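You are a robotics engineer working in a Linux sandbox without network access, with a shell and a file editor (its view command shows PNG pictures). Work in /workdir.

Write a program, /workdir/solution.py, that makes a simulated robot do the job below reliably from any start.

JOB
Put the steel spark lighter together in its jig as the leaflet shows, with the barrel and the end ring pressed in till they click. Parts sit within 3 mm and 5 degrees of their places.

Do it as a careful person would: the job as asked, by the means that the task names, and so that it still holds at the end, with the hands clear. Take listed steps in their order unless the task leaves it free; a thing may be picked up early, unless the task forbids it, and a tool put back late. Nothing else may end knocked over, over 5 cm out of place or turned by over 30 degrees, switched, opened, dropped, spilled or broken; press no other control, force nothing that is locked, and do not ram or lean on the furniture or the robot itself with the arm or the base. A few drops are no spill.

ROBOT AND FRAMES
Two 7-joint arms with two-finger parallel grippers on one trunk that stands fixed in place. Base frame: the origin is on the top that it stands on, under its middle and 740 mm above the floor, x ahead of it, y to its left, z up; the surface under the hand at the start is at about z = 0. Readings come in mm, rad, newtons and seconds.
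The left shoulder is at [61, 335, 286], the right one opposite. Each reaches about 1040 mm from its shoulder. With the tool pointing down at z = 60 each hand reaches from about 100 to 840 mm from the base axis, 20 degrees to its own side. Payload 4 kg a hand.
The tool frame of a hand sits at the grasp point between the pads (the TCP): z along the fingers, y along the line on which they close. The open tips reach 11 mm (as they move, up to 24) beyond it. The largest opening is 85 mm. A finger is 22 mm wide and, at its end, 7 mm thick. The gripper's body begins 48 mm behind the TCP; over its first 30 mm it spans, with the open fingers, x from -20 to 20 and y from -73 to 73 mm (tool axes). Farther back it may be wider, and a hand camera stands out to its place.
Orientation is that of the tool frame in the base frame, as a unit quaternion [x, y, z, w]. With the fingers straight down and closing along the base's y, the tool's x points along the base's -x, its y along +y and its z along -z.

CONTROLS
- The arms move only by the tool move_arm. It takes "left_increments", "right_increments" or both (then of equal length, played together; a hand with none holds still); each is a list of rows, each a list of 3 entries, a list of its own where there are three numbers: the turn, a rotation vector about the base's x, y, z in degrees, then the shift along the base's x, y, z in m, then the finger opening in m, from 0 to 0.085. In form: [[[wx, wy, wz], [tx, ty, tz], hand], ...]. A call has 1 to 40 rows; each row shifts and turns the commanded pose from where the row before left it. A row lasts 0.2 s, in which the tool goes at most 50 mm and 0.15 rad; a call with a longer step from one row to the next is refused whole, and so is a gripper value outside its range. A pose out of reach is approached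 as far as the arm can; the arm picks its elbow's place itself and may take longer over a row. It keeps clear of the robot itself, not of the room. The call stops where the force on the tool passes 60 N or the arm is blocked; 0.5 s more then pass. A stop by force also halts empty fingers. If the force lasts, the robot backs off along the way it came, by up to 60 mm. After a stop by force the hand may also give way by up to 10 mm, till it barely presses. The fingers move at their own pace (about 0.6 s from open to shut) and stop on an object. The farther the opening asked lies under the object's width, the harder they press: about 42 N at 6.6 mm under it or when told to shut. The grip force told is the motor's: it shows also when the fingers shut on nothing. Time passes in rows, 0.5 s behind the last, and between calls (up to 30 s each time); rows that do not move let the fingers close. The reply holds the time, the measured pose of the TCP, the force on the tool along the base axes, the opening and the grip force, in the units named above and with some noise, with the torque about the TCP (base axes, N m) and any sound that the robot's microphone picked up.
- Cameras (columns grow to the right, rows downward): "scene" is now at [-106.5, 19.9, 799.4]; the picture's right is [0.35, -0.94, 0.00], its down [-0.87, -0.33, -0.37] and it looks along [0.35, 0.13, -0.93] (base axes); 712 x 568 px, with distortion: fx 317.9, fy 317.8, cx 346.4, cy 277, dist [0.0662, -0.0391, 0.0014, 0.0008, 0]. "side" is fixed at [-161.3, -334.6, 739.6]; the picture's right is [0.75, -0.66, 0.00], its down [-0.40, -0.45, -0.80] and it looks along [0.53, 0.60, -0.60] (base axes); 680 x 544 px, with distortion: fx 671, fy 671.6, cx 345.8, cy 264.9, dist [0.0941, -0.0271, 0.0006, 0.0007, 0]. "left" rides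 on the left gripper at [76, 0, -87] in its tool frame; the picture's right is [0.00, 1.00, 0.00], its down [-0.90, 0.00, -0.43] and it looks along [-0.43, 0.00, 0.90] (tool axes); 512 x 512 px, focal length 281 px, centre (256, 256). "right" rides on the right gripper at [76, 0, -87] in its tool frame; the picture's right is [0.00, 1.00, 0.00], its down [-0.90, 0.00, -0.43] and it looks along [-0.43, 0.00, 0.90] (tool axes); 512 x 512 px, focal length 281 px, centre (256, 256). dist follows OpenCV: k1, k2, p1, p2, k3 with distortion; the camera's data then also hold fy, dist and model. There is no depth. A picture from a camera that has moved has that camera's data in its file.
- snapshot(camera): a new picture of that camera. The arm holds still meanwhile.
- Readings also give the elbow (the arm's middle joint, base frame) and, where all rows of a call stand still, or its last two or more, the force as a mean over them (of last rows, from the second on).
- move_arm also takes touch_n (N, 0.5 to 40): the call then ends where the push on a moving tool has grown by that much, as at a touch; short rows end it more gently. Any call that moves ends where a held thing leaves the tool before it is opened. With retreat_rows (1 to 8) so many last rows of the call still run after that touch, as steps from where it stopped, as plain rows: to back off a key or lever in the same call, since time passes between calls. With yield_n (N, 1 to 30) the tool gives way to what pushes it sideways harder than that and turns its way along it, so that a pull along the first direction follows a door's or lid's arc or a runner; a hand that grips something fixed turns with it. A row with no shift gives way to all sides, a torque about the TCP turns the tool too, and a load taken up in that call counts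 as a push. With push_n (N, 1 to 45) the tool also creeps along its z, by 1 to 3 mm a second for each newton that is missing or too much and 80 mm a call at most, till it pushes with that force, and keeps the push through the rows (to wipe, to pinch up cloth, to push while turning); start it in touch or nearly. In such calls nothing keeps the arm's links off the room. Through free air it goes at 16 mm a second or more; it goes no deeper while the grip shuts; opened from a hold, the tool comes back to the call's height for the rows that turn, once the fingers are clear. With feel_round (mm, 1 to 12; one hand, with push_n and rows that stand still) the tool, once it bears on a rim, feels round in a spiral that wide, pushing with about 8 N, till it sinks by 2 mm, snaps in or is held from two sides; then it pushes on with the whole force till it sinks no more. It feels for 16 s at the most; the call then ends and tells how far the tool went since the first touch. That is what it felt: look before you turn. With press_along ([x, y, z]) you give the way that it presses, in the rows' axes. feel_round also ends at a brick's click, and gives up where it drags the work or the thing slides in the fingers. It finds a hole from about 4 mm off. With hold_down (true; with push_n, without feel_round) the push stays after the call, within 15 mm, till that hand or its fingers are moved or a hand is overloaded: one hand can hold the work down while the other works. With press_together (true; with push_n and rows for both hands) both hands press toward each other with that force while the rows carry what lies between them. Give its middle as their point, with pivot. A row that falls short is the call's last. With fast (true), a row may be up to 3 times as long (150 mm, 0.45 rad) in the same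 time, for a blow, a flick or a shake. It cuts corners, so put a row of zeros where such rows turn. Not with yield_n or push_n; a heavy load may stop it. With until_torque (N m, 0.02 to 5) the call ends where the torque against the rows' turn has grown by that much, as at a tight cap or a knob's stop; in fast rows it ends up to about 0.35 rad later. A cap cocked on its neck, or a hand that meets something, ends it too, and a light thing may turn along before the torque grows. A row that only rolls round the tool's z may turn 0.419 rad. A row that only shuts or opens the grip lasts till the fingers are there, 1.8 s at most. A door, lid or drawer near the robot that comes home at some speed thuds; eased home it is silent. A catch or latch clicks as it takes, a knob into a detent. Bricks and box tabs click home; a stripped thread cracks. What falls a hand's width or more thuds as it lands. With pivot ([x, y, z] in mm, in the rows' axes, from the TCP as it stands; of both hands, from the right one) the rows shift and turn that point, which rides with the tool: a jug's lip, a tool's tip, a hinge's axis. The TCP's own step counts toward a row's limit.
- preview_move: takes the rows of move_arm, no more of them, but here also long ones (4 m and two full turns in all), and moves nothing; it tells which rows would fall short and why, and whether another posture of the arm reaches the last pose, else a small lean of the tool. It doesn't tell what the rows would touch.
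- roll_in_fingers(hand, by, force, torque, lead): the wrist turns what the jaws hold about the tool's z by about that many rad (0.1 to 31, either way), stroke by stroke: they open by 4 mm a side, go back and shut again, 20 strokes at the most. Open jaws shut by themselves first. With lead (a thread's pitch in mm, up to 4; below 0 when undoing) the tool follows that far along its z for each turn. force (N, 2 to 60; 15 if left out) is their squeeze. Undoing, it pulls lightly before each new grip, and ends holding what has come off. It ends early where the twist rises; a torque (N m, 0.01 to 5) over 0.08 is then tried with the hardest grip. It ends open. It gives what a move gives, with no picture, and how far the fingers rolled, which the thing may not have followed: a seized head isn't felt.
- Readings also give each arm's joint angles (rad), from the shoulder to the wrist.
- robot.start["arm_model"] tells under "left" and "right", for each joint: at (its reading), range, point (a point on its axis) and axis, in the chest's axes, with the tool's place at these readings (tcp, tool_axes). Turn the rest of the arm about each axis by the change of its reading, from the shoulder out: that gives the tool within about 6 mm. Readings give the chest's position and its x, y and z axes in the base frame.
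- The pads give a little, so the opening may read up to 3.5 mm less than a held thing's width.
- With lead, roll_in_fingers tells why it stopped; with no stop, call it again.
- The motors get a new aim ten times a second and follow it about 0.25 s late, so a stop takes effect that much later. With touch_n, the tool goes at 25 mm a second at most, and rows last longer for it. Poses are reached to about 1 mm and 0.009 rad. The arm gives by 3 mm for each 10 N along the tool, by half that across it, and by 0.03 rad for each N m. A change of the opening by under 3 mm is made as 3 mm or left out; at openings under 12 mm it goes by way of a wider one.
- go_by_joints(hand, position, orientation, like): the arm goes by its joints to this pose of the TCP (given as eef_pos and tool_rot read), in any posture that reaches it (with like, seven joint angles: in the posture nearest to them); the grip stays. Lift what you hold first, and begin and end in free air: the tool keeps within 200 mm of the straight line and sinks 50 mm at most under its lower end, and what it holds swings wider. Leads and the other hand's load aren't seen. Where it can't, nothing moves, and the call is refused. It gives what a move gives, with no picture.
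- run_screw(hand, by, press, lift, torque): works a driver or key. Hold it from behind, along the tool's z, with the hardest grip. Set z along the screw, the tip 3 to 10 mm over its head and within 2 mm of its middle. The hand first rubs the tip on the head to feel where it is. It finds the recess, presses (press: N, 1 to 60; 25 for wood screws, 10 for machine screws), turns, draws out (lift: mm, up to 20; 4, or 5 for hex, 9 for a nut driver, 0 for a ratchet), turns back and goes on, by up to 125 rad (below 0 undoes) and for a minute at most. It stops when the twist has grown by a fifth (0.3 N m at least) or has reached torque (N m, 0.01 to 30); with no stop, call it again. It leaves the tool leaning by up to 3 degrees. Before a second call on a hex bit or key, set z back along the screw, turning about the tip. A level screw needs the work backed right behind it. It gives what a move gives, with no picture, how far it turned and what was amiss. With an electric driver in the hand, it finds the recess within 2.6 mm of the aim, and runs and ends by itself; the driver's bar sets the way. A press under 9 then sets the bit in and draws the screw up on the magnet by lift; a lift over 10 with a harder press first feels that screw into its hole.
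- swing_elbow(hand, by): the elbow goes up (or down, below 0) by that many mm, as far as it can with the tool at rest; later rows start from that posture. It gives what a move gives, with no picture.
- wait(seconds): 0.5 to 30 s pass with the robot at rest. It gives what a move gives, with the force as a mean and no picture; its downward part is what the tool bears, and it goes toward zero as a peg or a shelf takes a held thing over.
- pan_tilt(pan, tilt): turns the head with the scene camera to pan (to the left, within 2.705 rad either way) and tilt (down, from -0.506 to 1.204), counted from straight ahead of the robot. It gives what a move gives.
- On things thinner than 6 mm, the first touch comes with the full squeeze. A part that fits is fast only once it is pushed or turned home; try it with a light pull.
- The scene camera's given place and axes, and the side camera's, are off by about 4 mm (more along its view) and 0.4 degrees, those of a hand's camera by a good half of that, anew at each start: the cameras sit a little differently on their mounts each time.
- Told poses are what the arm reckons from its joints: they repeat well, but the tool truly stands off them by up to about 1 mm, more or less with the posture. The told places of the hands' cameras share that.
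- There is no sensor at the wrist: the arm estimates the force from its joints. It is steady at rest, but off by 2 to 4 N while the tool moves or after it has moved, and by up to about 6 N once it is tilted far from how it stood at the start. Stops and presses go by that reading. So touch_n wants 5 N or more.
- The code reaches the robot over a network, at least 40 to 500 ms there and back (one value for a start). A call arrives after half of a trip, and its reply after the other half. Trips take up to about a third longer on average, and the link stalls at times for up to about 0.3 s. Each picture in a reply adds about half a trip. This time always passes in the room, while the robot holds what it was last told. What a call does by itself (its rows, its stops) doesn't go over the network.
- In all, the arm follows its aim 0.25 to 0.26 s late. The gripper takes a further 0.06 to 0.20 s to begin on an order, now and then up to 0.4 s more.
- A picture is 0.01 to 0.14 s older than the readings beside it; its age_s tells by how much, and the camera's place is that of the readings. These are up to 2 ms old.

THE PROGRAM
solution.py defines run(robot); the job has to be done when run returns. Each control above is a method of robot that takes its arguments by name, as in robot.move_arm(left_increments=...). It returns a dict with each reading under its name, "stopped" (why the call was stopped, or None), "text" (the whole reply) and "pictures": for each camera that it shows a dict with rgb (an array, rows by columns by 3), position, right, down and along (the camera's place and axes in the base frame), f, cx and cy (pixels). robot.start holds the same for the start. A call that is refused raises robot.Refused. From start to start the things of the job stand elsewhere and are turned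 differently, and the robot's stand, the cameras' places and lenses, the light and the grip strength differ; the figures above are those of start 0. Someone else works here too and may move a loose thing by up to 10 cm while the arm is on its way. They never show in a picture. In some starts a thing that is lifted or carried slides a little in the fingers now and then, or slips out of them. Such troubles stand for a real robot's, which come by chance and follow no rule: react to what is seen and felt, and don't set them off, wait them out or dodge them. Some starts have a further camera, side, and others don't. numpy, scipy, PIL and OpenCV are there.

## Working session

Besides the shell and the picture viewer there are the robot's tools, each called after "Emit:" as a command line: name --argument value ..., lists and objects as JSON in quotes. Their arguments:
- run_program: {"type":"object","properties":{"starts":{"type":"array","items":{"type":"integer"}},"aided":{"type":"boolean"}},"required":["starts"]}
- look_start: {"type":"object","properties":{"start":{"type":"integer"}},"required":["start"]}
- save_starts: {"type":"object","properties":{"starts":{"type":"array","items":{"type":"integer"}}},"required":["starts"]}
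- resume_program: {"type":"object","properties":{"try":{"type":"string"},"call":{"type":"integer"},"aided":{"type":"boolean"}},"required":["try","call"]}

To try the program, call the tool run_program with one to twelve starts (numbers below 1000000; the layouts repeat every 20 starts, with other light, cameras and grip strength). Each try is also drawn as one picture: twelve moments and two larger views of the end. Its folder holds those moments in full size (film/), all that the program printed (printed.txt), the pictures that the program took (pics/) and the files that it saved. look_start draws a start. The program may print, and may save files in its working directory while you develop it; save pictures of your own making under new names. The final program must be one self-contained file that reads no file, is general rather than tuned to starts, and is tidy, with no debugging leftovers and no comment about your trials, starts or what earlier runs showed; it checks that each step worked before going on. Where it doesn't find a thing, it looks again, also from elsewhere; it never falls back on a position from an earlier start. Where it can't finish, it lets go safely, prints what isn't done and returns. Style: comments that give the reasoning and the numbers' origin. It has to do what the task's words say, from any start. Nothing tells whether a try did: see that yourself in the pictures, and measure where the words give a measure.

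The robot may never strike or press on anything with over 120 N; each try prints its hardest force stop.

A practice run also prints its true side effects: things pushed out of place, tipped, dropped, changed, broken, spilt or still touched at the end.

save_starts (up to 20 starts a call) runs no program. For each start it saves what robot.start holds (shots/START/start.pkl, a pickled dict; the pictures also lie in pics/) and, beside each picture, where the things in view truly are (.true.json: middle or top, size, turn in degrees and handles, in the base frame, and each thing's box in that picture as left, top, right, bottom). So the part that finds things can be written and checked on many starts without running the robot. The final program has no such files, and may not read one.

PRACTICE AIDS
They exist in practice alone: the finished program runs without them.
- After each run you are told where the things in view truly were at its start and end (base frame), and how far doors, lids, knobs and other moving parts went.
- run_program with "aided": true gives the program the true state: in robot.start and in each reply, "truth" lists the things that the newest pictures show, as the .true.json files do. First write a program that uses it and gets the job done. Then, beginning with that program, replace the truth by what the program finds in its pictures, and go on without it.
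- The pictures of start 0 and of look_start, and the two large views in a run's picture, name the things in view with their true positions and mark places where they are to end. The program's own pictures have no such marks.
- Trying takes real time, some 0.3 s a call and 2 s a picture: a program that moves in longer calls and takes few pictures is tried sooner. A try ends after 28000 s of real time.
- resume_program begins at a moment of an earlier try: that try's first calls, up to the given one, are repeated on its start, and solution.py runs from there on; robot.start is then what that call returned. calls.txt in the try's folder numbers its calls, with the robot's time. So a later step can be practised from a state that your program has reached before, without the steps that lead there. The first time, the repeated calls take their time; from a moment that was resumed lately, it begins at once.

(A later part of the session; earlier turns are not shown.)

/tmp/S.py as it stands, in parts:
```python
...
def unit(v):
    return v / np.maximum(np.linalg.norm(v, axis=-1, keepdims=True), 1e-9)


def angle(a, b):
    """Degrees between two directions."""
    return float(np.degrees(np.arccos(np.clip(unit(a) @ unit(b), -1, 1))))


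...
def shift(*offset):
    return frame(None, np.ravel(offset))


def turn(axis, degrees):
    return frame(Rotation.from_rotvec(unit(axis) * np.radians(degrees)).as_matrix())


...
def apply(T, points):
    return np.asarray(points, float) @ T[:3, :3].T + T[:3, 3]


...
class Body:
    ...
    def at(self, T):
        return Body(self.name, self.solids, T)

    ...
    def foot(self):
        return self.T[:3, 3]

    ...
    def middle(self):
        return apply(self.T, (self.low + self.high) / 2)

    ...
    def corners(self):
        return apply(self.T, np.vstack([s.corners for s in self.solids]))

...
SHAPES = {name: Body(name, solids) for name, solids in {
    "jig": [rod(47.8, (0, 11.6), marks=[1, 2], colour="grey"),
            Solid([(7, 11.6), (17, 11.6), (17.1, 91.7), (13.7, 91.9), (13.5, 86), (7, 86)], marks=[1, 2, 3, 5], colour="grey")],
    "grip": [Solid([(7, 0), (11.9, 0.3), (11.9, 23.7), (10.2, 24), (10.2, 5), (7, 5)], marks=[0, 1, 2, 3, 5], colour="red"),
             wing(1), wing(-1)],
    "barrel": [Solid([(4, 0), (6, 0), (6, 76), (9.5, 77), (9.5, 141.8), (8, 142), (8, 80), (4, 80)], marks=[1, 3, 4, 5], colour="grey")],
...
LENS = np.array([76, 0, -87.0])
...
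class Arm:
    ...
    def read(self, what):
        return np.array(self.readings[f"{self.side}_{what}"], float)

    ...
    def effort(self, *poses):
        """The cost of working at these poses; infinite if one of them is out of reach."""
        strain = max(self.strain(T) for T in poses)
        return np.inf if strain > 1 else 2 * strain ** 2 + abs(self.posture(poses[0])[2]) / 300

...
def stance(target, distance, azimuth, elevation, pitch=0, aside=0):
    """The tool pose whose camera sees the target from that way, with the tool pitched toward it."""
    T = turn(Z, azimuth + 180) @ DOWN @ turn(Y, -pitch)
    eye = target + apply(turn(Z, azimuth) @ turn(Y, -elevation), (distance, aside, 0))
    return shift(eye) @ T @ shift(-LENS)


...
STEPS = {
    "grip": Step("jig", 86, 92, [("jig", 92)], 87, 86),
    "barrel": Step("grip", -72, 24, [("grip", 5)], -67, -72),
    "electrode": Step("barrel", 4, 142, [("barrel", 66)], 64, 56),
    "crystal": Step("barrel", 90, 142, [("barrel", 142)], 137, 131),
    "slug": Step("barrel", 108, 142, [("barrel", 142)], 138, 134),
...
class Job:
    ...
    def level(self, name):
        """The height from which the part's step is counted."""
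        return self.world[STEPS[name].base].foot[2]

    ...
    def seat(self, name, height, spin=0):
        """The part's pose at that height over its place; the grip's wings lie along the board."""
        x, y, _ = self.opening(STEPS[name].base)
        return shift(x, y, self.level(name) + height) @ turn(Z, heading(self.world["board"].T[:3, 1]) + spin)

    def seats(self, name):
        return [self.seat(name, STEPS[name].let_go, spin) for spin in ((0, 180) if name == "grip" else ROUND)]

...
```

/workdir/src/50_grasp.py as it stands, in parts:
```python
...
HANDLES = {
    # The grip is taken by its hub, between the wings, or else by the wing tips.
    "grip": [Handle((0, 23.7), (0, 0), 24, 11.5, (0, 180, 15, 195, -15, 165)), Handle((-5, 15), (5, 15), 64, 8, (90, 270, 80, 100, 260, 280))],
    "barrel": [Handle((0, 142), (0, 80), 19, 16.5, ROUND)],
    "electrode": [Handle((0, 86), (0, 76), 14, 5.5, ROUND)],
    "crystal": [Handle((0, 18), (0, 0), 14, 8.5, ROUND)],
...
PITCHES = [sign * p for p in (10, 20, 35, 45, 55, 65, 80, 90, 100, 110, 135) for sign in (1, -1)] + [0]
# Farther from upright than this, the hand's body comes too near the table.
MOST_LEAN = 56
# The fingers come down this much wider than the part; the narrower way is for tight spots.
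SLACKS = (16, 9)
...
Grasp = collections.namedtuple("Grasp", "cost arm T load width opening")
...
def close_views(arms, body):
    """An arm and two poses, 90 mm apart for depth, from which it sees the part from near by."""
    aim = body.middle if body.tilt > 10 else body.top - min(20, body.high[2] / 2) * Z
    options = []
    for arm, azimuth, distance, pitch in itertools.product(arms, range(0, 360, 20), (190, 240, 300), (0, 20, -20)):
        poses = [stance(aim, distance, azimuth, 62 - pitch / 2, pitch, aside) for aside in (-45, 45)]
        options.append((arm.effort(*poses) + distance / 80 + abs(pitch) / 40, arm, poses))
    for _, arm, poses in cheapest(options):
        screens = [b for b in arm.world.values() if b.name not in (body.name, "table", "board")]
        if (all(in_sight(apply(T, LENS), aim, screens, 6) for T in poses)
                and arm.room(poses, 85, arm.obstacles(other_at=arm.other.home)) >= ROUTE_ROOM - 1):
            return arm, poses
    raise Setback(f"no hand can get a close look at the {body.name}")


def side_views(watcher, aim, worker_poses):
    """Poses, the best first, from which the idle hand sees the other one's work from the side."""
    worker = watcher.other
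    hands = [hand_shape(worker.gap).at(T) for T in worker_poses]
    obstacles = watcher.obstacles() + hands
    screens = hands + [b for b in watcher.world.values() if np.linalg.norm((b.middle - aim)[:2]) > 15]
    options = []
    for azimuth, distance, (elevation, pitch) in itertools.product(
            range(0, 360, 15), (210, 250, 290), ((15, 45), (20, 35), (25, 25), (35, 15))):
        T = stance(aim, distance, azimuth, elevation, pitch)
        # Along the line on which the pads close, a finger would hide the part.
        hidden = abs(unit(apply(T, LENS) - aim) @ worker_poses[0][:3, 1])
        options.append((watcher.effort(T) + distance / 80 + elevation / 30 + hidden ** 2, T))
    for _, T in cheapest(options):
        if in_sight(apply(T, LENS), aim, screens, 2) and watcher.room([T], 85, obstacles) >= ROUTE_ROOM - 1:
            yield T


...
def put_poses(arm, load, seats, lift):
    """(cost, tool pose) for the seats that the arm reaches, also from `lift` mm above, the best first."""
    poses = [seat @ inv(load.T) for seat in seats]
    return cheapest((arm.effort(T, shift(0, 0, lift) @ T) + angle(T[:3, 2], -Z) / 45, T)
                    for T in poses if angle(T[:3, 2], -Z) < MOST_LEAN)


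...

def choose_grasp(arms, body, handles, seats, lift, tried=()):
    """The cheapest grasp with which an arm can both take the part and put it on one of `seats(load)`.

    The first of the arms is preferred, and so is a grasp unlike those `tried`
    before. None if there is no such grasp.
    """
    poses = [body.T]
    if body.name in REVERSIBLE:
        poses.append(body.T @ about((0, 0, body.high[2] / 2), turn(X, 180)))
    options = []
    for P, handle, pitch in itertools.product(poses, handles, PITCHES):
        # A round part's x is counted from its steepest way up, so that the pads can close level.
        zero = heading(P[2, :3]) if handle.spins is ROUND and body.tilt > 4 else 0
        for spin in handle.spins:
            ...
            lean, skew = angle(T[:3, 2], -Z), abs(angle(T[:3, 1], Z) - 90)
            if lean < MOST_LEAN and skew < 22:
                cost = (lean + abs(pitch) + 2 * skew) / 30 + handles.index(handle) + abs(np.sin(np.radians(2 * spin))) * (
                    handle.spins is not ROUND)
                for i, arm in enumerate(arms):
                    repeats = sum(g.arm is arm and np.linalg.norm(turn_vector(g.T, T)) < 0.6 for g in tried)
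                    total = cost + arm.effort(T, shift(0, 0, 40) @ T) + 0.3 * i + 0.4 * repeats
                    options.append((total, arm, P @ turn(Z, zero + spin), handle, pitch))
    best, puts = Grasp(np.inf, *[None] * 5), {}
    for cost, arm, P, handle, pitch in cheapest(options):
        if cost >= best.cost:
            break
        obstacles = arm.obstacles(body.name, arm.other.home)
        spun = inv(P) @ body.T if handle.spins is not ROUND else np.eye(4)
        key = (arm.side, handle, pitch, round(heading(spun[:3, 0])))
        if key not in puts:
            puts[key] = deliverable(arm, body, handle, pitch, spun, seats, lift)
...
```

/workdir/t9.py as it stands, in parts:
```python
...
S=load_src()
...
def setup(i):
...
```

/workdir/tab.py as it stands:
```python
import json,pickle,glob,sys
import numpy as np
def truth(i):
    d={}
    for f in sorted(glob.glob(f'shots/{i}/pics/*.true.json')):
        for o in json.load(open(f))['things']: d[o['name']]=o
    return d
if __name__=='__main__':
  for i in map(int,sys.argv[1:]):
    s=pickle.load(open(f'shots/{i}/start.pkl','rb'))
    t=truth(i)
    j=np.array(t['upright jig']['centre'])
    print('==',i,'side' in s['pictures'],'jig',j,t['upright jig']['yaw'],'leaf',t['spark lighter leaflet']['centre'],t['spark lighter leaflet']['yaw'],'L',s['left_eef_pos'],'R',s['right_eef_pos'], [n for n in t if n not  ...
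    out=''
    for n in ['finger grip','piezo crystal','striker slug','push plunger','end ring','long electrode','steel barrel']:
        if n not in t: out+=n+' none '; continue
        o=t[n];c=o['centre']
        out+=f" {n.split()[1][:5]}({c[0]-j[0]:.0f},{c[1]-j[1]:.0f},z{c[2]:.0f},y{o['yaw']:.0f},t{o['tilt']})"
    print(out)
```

View /workdir/a.png

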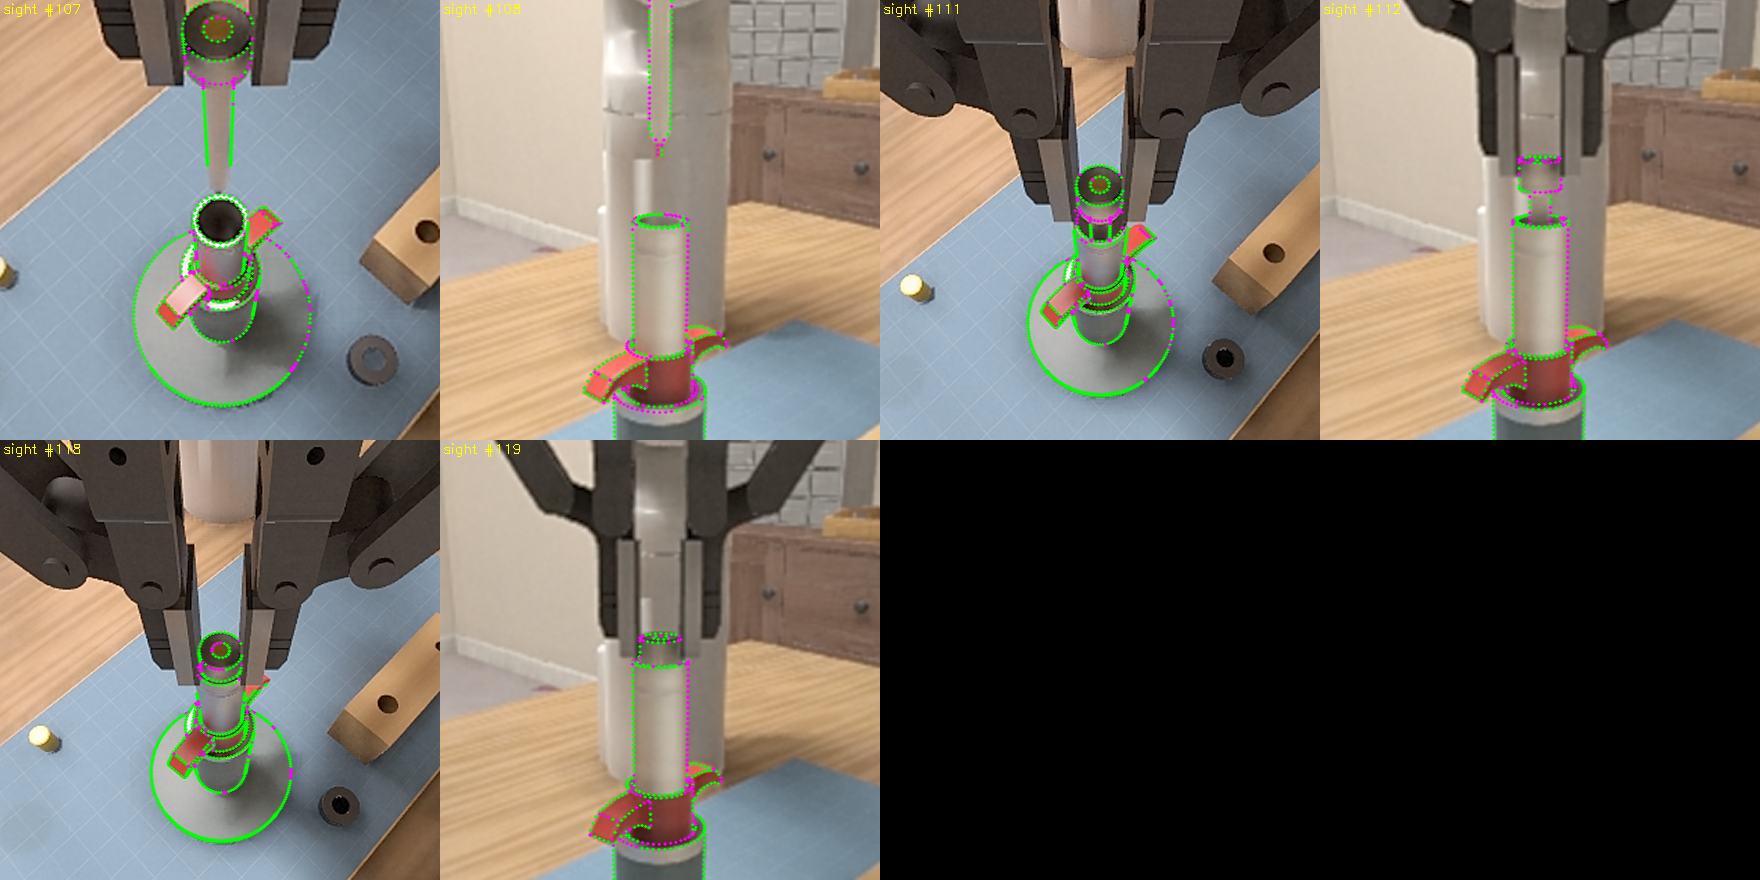

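```bash
cd /workdir && python - <<'EOF'
p='src/50_grasp.py'; s=open(p).read()
s=s.replace('''def choose_grasp(arms, body, handles, seats, lift, tried=()):''','''def choose_grasp(arms, body, handles, seats, lift, tried=(), puts=None):''')
s=s.replace('''    before. None if there is no such grasp.
    """''','''    before. None if there is no such grasp. `puts` keeps what was worked out about
    the seats from one call to the next.
    """''')
s=s.replace("best, puts = Grasp(np.inf, *[None] * 5), {}","best, puts = Grasp(np.inf, *[None] * 5), {} if puts is None else puts")
open(p,'w').write(s)
EOF
cat > t16.py <<'EOF'
from t9 import *
def job(a):
    i,n=a; J=setup(i); w=J.world; st=S.STEPS[n]
    for k in S.STEPS:
        del w[k]
        if k==n: break
        if k not in S.HIDDEN: w[k]=S.SHAPES[k].at(J.seat(k,S.STEPS[k].seat))
    out=f'{i} {n} jig {w["jig"].foot[:2]}'; puts={}; t=time.time(); c=0
    for x,y in ((-70,-150),(-70,150),(0,-130),(0,130),(-70,0)):
        spot=S.apply(w['board'].T,(x,y,11)); out+=f'\n   {spot[:2]}'
        for h in range(0,360,30):
            b=S.SHAPES[n].at(S.turn(S.Z,h)@S.turn(S.Y,90)@S.turn(S.Z,90)); b.T=S.shift(spot-(*b.middle[:2],b.corners[:,2].min()))@b.T
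            g=S.choose_grasp(J.arms,b,S.HANDLES[n],lambda l:J.seats(n),st.mouth+S.HOVER-st.let_go,puts=puts); c+=1
            out+='    - ' if not g else ' %4.1f%s'%(g.cost,g.arm.side[0])
    return out+'\n  %.2f s each; deliverable '%((time.time()-t)/c)+str(sorted((k[0][0],k[2]) for k,v in puts.items() if v))
for o in Pool(2).map(job,[(7,'plunger'),(9,'plunger'),(7,'barrel'),(9,'barrel'),(7,'electrode'),(9,'electrode')]): print(o)
EOF
time OMP_NUM_THREADS=1 python t16.py
```

```text
7 plunger jig [265. 120.]
   [185. -30.]  7.6r  7.6r    -   7.5r    -     -     -     -     -   8.0l  8.0l  7.8r
   [185. 270.]  8.6r  8.0l  9.1l    -     -     -     -     -     -   7.9l  8.7r  7.6r
   [255. -10.]  7.8r  7.7r    -     -     -   8.9r    -   8.3l  8.6l  8.0l  7.6r  7.8r
   [255. 250.]    -     -     -     -     -     -     -   8.7r    -     -     -     - 
   [185. 120.]    -     -     -     -     -     -     -     -     -   8.0l    -     - 
  0.89 s each; deliverable [('l', -55), ('l', -45), ('l', -35), ('l', 35), ('l', 45), ('l', 55), ('r', -55), ('r', -45), ('r', -35), ('r', 35), ('r', 45), ('r', 55)]
9 plunger jig [365. -30.]
   [ 285. -180.]  7.6r  7.4l  7.6l  7.6r  7.6r  8.9l  7.4l    -     -     -   7.6r  8.0r
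   [285. 120.]  8.2r  7.3l  7.2l  9.4r    -     -   7.9r  7.8l  7.3l  7.3l  8.0r  7.9r
   [ 355. -160.]  8.0r  7.4l    -     -     -   8.1r  7.4l  7.4l  8.8l  8.1r  7.7r  8.1r
   [355. 100.]    -     -     -     -   8.1r  7.8r  7.8r  7.3l    -     -     -     - 
   [285. -30.]    -     -     -   7.7r  7.7r  8.1r  7.9l  7.3l  7.6l  7.3l    -     - 
  0.97 s each; deliverable [('l', -55), ('l', -45), ('l', -35), ('l', 35), ('l', 45), ('l', 55), ('r', -55), ('r', -45), ('r', -35), ('r', 35), ('r', 45), ('r', 55)]
7 barrel jig [265. 120.]
   [185. -30.]  7.1r    -     -     -     -     -     -     -     -   8.1l  8.1l  6.8r
   [185. 270.]    -     -   7.5l    -     -     -     -     -     -     -     -     - 
   [255. -10.]    -   7.5l    -     -     -     -     -     -     -     -   7.3r    - 
   [255. 250.]    -     -     -   8.9l    -     -     -     -     -     -     -     - 
   [185. 120.]    -     -     -     -     -     -     -     -     -     -   8.6r    - 
  1.11 s each; deliverable [('l', -55), ('l', -45), ('l', -35), ('l', 35), ('l', 45), ('l', 55), ('r', -55), ('r', -45), ('r', -35), ('r', 35), ('r', 45), ('r', 55)]
9 barrel jig [365. -30.]
   [ 285. -180.]  7.4r    -     -     -     -     -     -     -     -     -   7.0r  7.0r
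   [285. 120.]    -     -   6.5l    -     -     -     -     -   6.6l    -     -     - 
   [ 355. -160.]    -     -     -     -     -   7.1r  6.6l    -     -     -   7.5r    - 
   [355. 100.]    -     -     -   7.2l  7.3r    -   7.1r  6.5l    -     -     -     - 
   [285. -30.]    -     -   8.9l  7.0r  7.4r  8.0r    -   6.9l    -   6.9l  8.2r    - 
  1.28 s each; deliverable [('l', -55), ('l', -45), ('l', -35), ('l', 35), ('l', 45), ('l', 55), ('r', -55), ('r', -45), ('r', -35), ('r', 35), ('r', 45), ('r', 55)]
7 electrode jig [265. 120.]
   [185. -30.]    -     -     -     -     -     -     -     -     -     -     -     - 
   [185. 270.]    -     -     -     -     -     -     -     -     -     -     -     - 
   [255. -10.]    -     -     -     -     -     -     -     -     -     -     -     - 
   [255. 250.]    -     -     -     -     -     -     -     -     -     -     -     - 
   [185. 120.]    -     -     -     -     -     -     -     -     -     -     -     - 
  0.11 s each; deliverable [('l', -55), ('l', 55), ('r', -55), ('r', 55)]
9 electrode jig [365. -30.]
   [ 285. -180.]    -     -     -     -     -     -     -     -     -     -     -     - 
   [285. 120.]    -     -     -     -     -     -     -     -     -     -     -     - 
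   [ 355. -160.]    -     -     -     -     -     -     -     -     -     -     -     - 
   [355. 100.]    -     -     -     -     -     -     -     -     -     -     -     - 
   [285. -30.]    -     -     -     -     -     -     -     -     -     -     -     - 
  0.11 s each; deliverable [('l', -55), ('l', 55), ('r', -55), ('r', 55)]
real	2m15.504s
user	4m5.476s
sys	0m19.944s
```

```bash
cd /workdir && python - <<'EOF'
p='src/50_grasp.py'; s=open(p).read()
s=s.replace('''# Farther from upright than this, the hand's body comes too near the table.
MOST_LEAN = 56
''','''# Farther from upright than this, the hand's body comes too near the table; over the jig it may lie level.
MOST_LEAN, LEVEL = 56, 95
''')
s=s.replace('''                    for T in poses if angle(T[:3, 2], -Z) < MOST_LEAN)''','''                    for T in poses if angle(T[:3, 2], -Z) < (LEVEL if T[2, 3] > 90 else MOST_LEAN))''')
s=s.replace(", tried=(), puts=None):",", tried=(), puts=None):")
s=s.replace('''def side_views(watcher, aim, worker_poses):''','''def side_views(watcher, aim, worker_poses):''')
s=s.replace('''    options = []
    for azimuth, distance, (elevation, pitch) in itertools.product(
            range(0, 360, 15), (210, 250, 290), ((15, 45), (20, 35), (25, 25), (35, 15))):
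        T = stance(aim, distance, azimuth, elevation, pitch)
        # Along the line on which the pads close, a finger would hide the part.
        hidden = abs(unit(apply(T, LENS) - aim) @ worker_poses[0][:3, 1])
        options.append((watcher.effort(T) + distance / 80 + elevation / 30 + hidden ** 2, T))
''','''    # Seen along the line on which the pads close, a finger hides a short part;
    # but only from there does it show how a long one has swung between them.
    long = worker.load and worker.load.high[2] > 50
    options = []
    for azimuth, distance, (elevation, pitch) in itertools.product(
            range(0, 360, 15), (210, 250, 290), ((15, 45), (20, 35), (25, 25), (35, 15))):
        T = stance(aim, distance, azimuth, elevation, pitch)
        along = abs(unit(apply(T, LENS) - aim) @ worker_poses[0][:3, 1])
        options.append((watcher.effort(T) + distance / 80 + elevation / 30 + (4 * max(0, 0.8 - along) ** 2 if long else along ** 2), T))
''')
open(p,'w').write(s)
EOF
sed -i 's/for x,y in ((-70,-150),(-70,150),(0,-130),(0,130),(-70,0)):/for x,y in ((-70,-150),(-70,150),(0,-130)):/' t16.py; time OMP_NUM_THREADS=1 python t16.py
```

```text
7 plunger jig [265. 120.]
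   [185. -30.]  6.3l  7.2l  7.2l  7.1l  7.1l  7.1l  7.2l  7.2l  7.2l  7.4l  8.0l  6.9l
   [185. 270.]  7.7r  8.0l  9.1l    -     -     -     -     -     -   7.9l  8.5r  7.3r
   [255. -10.]  6.0l  6.7l  6.9l  6.9l  6.7r  6.9l  6.9l  6.7l  6.0l  7.0l  7.6r  7.0l
  1.32 s each; deliverable [('l', -90), ('l', -80), ('l', -65), ('l', -55), ('l', -45), ('l', -35), ('l', 35), ('l', 45), ('l', 55), ('l', 65), ('r', -90), ('r', -80), ('r', -65), ('r', -55), ('r', -45), ('r', -35), ('r', 35), ('r', 45), ('r', 55), ('r', 65)]
9 plunger jig [365. -30.]
   [ 285. -180.]  5.5l  5.4l  5.3l  5.2l  5.2l  5.3l  5.4l  5.5l  5.6l  6.8l  6.8l  6.1l
   [285. 120.]  5.8r  6.6r  7.2r  7.1r  5.9r  5.8r  5.7r  5.6r  5.5r  5.6r  5.7r  5.8r
   [ 355. -160.]  5.5l  5.4l  5.3l  5.2l  5.1l  5.2l  5.3l  5.4l  5.5l  6.5l  6.8l  6.6l
  1.28 s each; deliverable [('l', -90), ('l', -80), ('l', -65), ('l', -55), ('l', -45), ('l', -35), ('l', 35), ('l', 45), ('l', 55), ('l', 65), ('l', 80), ('l', 90), ('r', -90), ('r', -80), ('r', -65), ('r', -55), ('r', -45), ('r', -35), ('r', 35), ('r', 45), ('r', 55), ('r', 65), ('r', 80), ('r', 90)]
7 barrel jig [265. 120.]
   [185. -30.]  5.5l  6.5l  8.1l  8.1r  8.7r    -     -     -   8.3l  8.0l  7.9l  6.6l
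   [185. 270.]  5.9r  6.2r  7.5l    -     -     -     -     -  11.7r  5.6r  5.7r  5.7r
   [255. -10.]  5.7l  6.0l  8.1l  8.5l  7.2r  6.8r  8.1l  6.0l  5.7l    -   7.3r  8.4r
  1.74 s each; deliverable [('l', -90), ('l', -80), ('l', -65), ('l', -55), ('l', -45), ('l', -35), ('l', 35), ('l', 45), ('l', 55), ('l', 65), ('r', -90), ('r', -80), ('r', -65), ('r', -55), ('r', -45), ('r', -35), ('r', 35), ('r', 45), ('r', 55), ('r', 65)]
9 barrel jig [365. -30.]
   [ 285. -180.]  5.4l  5.3l  5.4l  8.5l    -   7.7l  5.0l  5.3l  5.7l  7.0l  7.0l  6.3l
   [285. 120.]  5.7r  6.5l  6.5l  7.0r  5.8r  5.5r  5.6r  5.9r  5.9r  5.9r  5.8r  5.6r
   [ 355. -160.]  5.5l  5.5l  5.4l  8.1l  5.2l  5.3l  5.3l  5.3l  5.5l  9.5l  7.2l  8.2r
  1.67 s each; deliverable [('l', -90), ('l', -80), ('l', -65), ('l', -55), ('l', -45), ('l', -35), ('l', 35), ('l', 45), ('l', 55), ('l', 65), ('l', 80), ('l', 90), ('r', -90), ('r', -80), ('r', -65), ('r', -55), ('r', -45), ('r', -35), ('r', 35), ('r', 45), ('r', 55), ('r', 65), ('r', 80)]
7 electrode jig [265. 120.]
   [185. -30.]  8.9l  9.2l    -     -     -     -     -     -     -   9.6l    -   8.7l
   [185. 270.]  8.0r  8.2r 10.2r    -     -     -     -     -     -   7.7r    -   7.9r
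   [255. -10.]  8.6l  8.9l  9.2l    -   9.5r  9.8r  9.2l  8.9l  8.6l  9.2l    -   8.8l
  0.17 s each; deliverable [('l', -90), ('l', -80), ('l', -65), ('l', -55), ('l', 55), ('l', 65), ('r', -90), ('r', -80), ('r', -65), ('r', -55), ('r', 55), ('r', 65)]
9 electrode jig [365. -30.]
   [ 285. -180.]  7.6l  7.5l  7.4l    -     -     -   7.4l  7.5l  7.6l  9.0l  8.9l  8.3l
   [285. 120.]  7.8r  8.7r    -   9.2r  7.8r  7.8r  7.8r  7.8r  7.7r  7.8r  7.8r  7.8r
   [ 355. -160.]  7.6l  7.5l  7.4l    -   7.2l  7.3l  7.4l  7.5l  7.6l  9.1l  8.9l  8.9l
  0.19 s each; deliverable [('l', -90), ('l', -80), ('l', -65), ('l', -55), ('l', 55), ('l', 65), ('l', 80), ('l', 90), ('r', -90), ('r', -80), ('r', -65), ('r', -55), ('r', 55), ('r', 65), ('r', 80)]
real	1m56.118s
user	3m32.600s
sys	0m14.977s
```

```bash
cd /workdir && wc -l src/*.py dev/*.py && cat src/10_geometry.py src/20_shapes.py
```

```text
  216 src/10_geometry.py
   68 src/20_shapes.py
  221 src/30_fit.py
  180 src/35_find.py
  251 src/40_arms.py
  214 src/50_grasp.py
  529 src/60_job.py
   45 dev/base.py
   46 dev/collect.py
   32 dev/hooks.py
   37 dev/rec.py
   87 dev/ut.py
 1926 total
import collections
import contextlib
import functools
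import itertools

import cv2
import numpy as np
from scipy.spatial.transform import Rotation

X, Y, Z = np.eye(3)


# --------------------------------------------------------------------------
# Frames (4 x 4 matrices, mm) and solids
# --------------------------------------------------------------------------

def unit(v):
    return v / np.maximum(np.linalg.norm(v, axis=-1, keepdims=True), 1e-9)


def angle(a, b):
    """Degrees between two directions."""
    return float(np.degrees(np.arccos(np.clip(unit(a) @ unit(b), -1, 1))))


def frame(rotation=None, origin=(0, 0, 0)):
    T = np.eye(4)
    if rotation is not None:
        T[:3, :3] = rotation
    T[:3, 3] = origin
    return T


def shift(*offset):
    return frame(None, np.ravel(offset))


def turn(axis, degrees):
    return frame(Rotation.from_rotvec(unit(axis) * np.radians(degrees)).as_matrix())


def swing(a, b):
    """The shortest turn that takes direction a to direction b."""
    axis = np.cross(a, b)
    return turn(axis if np.linalg.norm(axis) > 1e-9 else X, angle(a, b))


def about(point, T):
    return shift(point) @ T @ shift(-np.asarray(point))


def inv(T):
    return frame(T[:3, :3].T, -T[:3, :3].T @ T[:3, 3])


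def apply(T, points):
    return np.asarray(points, float) @ T[:3, :3].T + T[:3, 3]


def turn_vector(A, B):
    """The rotation vector (rad, base axes) that takes frame A's axes to B's."""
    return Rotation.from_matrix(B[:3, :3] @ A[:3, :3].T).as_rotvec()


def heading(v):
    return float(np.degrees(np.arctan2(v[1], v[0])))


def wrap(degrees, period=360):
    return (degrees + period / 2) % period - period / 2


def spaced(a, b, step):
    """Points about `step` apart on the segment from a to b, without its ends."""
    n = max(1, int(np.linalg.norm(b - a) / step))
    return a + (np.arange(n)[:, None] + 0.5) / n * (b - a)


class Solid:
    """An anticlockwise outline, turned about z (r, z) or drawn along y (x, z).

    `marks` lists the corners of the outline that show as edges in a picture,
    `colour` names the colour class that the solid has, if it has one.
    """

    def __init__(self, outline, y=None, marks=None, colour=None):
        self.outline = np.array(outline, float)
        self.y = y
        self.marks = range(len(outline)) if marks is None else marks
        self.colour = colour
        (u0, z0), (u1, z1) = self.outline.min(0), self.outline.max(0)
        self.low = np.array([u0, y[0], z0] if y else [-u1, -u1, z0])
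        self.high = np.array([u1, y[1], z1] if y else [u1, u1, z1])
        self.corners = np.vstack([[(u, y[0], z), (u, y[1], z)] if y else circle(u, z, 2.5)[0] for u, z in self.outline])

    def sides(self):
        return zip(self.outline, np.roll(self.outline, -1, 0))

    def distance(self, points, reach):
        """Signed distance of each point; anything beyond `reach` reads as `reach`."""
        result = np.full(len(points), float(reach))
        near = np.all((points > self.low - reach) & (points < self.high + reach), 1)
        if not near.any():
            return result
        x, y, z = points[near].T
        u = x if self.y else np.hypot(x, y)
        squared, inside = np.full(len(u), np.inf), np.zeros(len(u), bool)
        for (u0, z0), (u1, z1) in self.sides():
            if not self.y and u0 == u1 == 0:
                continue
            du, dz = u1 - u0, z1 - z0
            t = np.clip(((u - u0) * du + (z - z0) * dz) / (du * du + dz * dz), 0, 1)
            squared = np.minimum(squared, (u - u0 - t * du) ** 2 + (z - z0 - t * dz) ** 2)
            if dz:
                inside ^= ((z0 > z) != (z1 > z)) & (u < u0 + (z - z0) * du / dz)
        d = np.sqrt(squared) * np.where(inside, -1, 1)
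        if self.y:
            side = np.maximum(self.y[0] - y, y - self.y[1])
            d = np.where((d > 0) & (side > 0), np.hypot(d, side), np.maximum(d, side))
        result[near] = np.minimum(d, reach)
        return result

    def skin(self, step):
        """Points on the surface, about `step` apart, the corners among them."""
        profile = np.vstack([np.vstack([a, spaced(a, b, step)]) for a, b in self.sides()])
        if self.y:
            xs, ys, zs = (np.linspace(a, b, 2 + int((b - a) / step)) for a, b in zip(self.low, self.high))
            ends = np.array(list(itertools.product(xs[1:-1], self.y, zs[1:-1]))).reshape(-1, 3)
            return np.vstack([[(u, y, z) for u, z in profile for y in ys], ends[self.distance(ends, 1) <= 0]])
        return np.vstack([circle(r, z, step)[0] for r, z in profile if r > 0])

    def edges(self, eye, step):
        """Points and tangents of the creases and of the outline as seen from `eye`."""
        curves, lines = [], []
        if self.y:
            for a, b in self.sides():
                lines += [((a[0], y, a[1]), (b[0], y, b[1])) for y in self.y if len(self.marks)]
            for u, z in self.outline[list(self.marks)]:
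                lines.append(((u, self.y[0], z), (u, self.y[1], z)))
        else:
            curves = [circle(r, z, step) for r, z in self.outline[list(self.marks)] if r > 0]
            for (r0, z0), (r1, z1) in self.sides():
                if z1 - z0 < 2 or r0 == 0:
                    continue
                # The sight line grazes a cone where it stands square to its normal.
                grazing = (r0 + (r1 - r0) / (z1 - z0) * (eye[2] - z0)) / max(np.hypot(*eye[:2]), 1e-6)
                if abs(grazing) < 1:
                    for a in np.arctan2(eye[1], eye[0]) + np.arccos(grazing) * np.array([-1, 1]):
                        c, s = np.cos(a), np.sin(a)
                        lines.append(((r0 * c, r0 * s, z0), (r1 * c, r1 * s, z1)))
        for a, b in np.array(lines, float):
            points = spaced(a, b, step)
            curves.append((points, np.tile(unit(b - a), (len(points), 1))))
        return curves


def circle(r, z, step):
    a = np.linspace(0, 2 * np.pi, max(8, int(2 * np.pi * r / step)), endpoint=False)
    c, s = np.cos(a), np.sin(a)
    return np.c_[r * c, r * s, z + 0 * a], np.c_[-s, c, 0 * a]


def box(x, y, z, **options):
    return Solid([(x[0], z[0]), (x[1], z[0]), (x[1], z[1]), (x[0], z[1])], sorted(y), **options)


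def rod(r, z, **options):
    return Solid([(0, z[0]), (r, z[0]), (r, z[1]), (0, z[1])], **options)


class Body:
    """Solids at a pose in the base frame."""

    def __init__(self, name, solids, T=None):
        self.name, self.solids = name, solids
        self.T = np.eye(4) if T is None else T
        self.low = np.min([s.low for s in solids], 0)
        self.high = np.max([s.high for s in solids], 0)

    def at(self, T):
        return Body(self.name, self.solids, T)

    @property
    def foot(self):
        return self.T[:3, 3]

    @property
    def axis(self):
        return self.T[:3, 2]

    @property
    def middle(self):
        return apply(self.T, (self.low + self.high) / 2)

    @property
    def top(self):
        return apply(self.T, (0, 0, self.high[2]))

    @property
    def tilt(self):
        return angle(self.axis, Z)

    @property
    def corners(self):
        return apply(self.T, np.vstack([s.corners for s in self.solids]))

    def skin(self, step):
        return apply(self.T, np.vstack([s.skin(step) for s in self.solids]))

    def distance(self, points, reach):
        local = apply(inv(self.T), points)
        result = np.full(len(points), float(reach))
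        near = np.all((local > self.low - reach) & (local < self.high + reach), 1)
        if near.any():
            result[near] = np.min([s.distance(local[near], reach) for s in self.solids], 0)
        return result


# --------------------------------------------------------------------------
# The kit and the robot. All sizes (mm) are measured in close hand-camera
# pictures. A part's origin is the middle of its foot, z runs up its axis.
# --------------------------------------------------------------------------

def wing(sign):
    outline = [(11.5, 12.1), (17, 15.8), (20.9, 16.3), (25.7, 16.3), (30.5, 13.8), (31.9, 15.3), (27.2, 21.2), (19.7, 23), (11.5, 23.3)]
    return Solid([(sign * x, z) for x, z in outline][::sign], (-5.1, 5.1), marks=[5, 6] if sign > 0 else [3, 2], colour="red")


SHAPES = {name: Body(name, solids) for name, solids in {
    "jig": [rod(47.8, (0, 11.6), marks=[1, 2], colour="grey"),
            Solid([(7, 11.6), (17, 11.6), (17.1, 91.7), (13.7, 91.9), (13.5, 86), (7, 86)], marks=[1, 2, 3, 5], colour="grey")],
    "grip": [Solid([(7, 0), (11.9, 0.3), (11.9, 23.7), (10.2, 24), (10.2, 5), (7, 5)], marks=[0, 1, 2, 3, 5], colour="red"),
             wing(1), wing(-1)],
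    "barrel": [Solid([(4, 0), (6, 0), (6, 76), (9.5, 77), (9.5, 141.8), (8, 142), (8, 80), (4, 80)], marks=[1, 3, 4, 5], colour="grey")],
    "electrode": [Solid([(0, 0), (0.7, 0), (0.7, 5), (3.5, 9), (3.5, 76), (0, 76)], marks=[], colour="grey"),
                  Solid([(0, 76), (7, 76.2), (7, 85.8), (2.8, 86), (0, 86)], marks=[1, 2, 3], colour="grey")],
    "crystal": [Solid([(0, 0), (4.4, 0), (6.9, 0.3), (6.9, 17.7), (4.4, 18), (0, 18)], marks=[1, 2, 3, 4], colour="yellow")],
    "slug": [Solid([(0, 0), (6.85, 0.3), (6.85, 13.7), (0, 14)], colour="black")],
    "plunger": [Solid([(0, 0), (6.9, 0.5), (6.9, 14.6), (5.2, 15), (5.2, 44.5), (0, 44.5)], marks=[1, 2]),
                Solid([(0, 44.5), (5.5, 44.5), (5.5, 49.7), (4.4, 51.9), (0, 53)], marks=[1, 3], colour="red")],
    "ring": [Solid([(10, 0), (12.35, 0.3), (12.35, 11.7), (5.8, 12), (5.8, 8), (10, 8)], marks=[0, 1, 2, 3], colour="black")],
    # The board with its rack and its holder block; x points away from the robot.
    "board": [box((-120, 120), (-280, 280), (0, 11)),
              box((44.5, 80.5), (75.5, 180.5), (11, 56)),
              box((28, 64), (-223, -187), (11, 27))],
    # The leaflet stands like a tent; its origin is the middle of its front edge.
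    "leaflet": [Solid([(0, 0), (193, 0), (96.5, 265)], (-210, 210))],
    # Nothing is known of the room behind the leaflet, so the arms keep out of it.
    "wall": [box((193, 600), (-2000, 2000), (0, 2000))],
    "table": [box((-2000, 2000), (-2000, 2000), (-100, 0))],
    # The head's mast with its foot plate, and the columns that the arms stand on.
    "robot": [Solid([(-110, 0), (80, 0), (80, 125), (20, 135), (-70, 860), (-200, 860)], (-45, 45)),
              box((5, 115), (275, 385), (0, 345)), box((5, 115), (-385, -275), (0, 345))],
}.items()}

DOWN = frame(np.diag([-1.0, 1.0, -1.0]))
LENS = np.array([76, 0, -87.0])


def fingertip(gap):
    """How far the tips reach beyond the TCP at that gap, as found by touching the table."""
    return float(np.interp(gap, [0, 14, 25, 45, 65, 85], [23.9, 24.4, 23.7, 22.1, 17.6, 11.1]))


@functools.lru_cache(None)
def hand_shape(gap):
    """The hand's envelope in the tool frame: fingers first, the camera last."""
    t, g = fingertip(gap), gap / 2
    solids = [box((-x, x), (side * g, side * y), z) for x, y, z in [
        (11, g + 7.5, (t - 6, t)), (11, g + 14.5, (t - 36, t - 5)),
        (14, min(g + 36, 75), (t - 52, t - 36)), (18, 75, (-92, t - 50))] for side in (1, -1)]
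    return Body("hand", solids + [
        box((-20, 20), (-42, 42), (-100, -48)), rod(40, (-340, -98)), box((-56, -31), (-32, 32), (-118, -80)),
        box((35, 80), (-48, 48), (-166, -135)), box((35, 99), (-12, 12), (-113, -80))])


@functools.lru_cache(None)
def hand_points(gap, steps=(1.8, 1.8, 5, 5) + (12,) * 9):
    """Points on the hand: close together on the fingertips, which go among the small parts."""
    return np.vstack([s.skin(step) for s, step in zip(hand_shape(gap).solids, steps)])


def finger_points(gap):
    return hand_points(gap, (2.5, 2.5, 8, 8))
```

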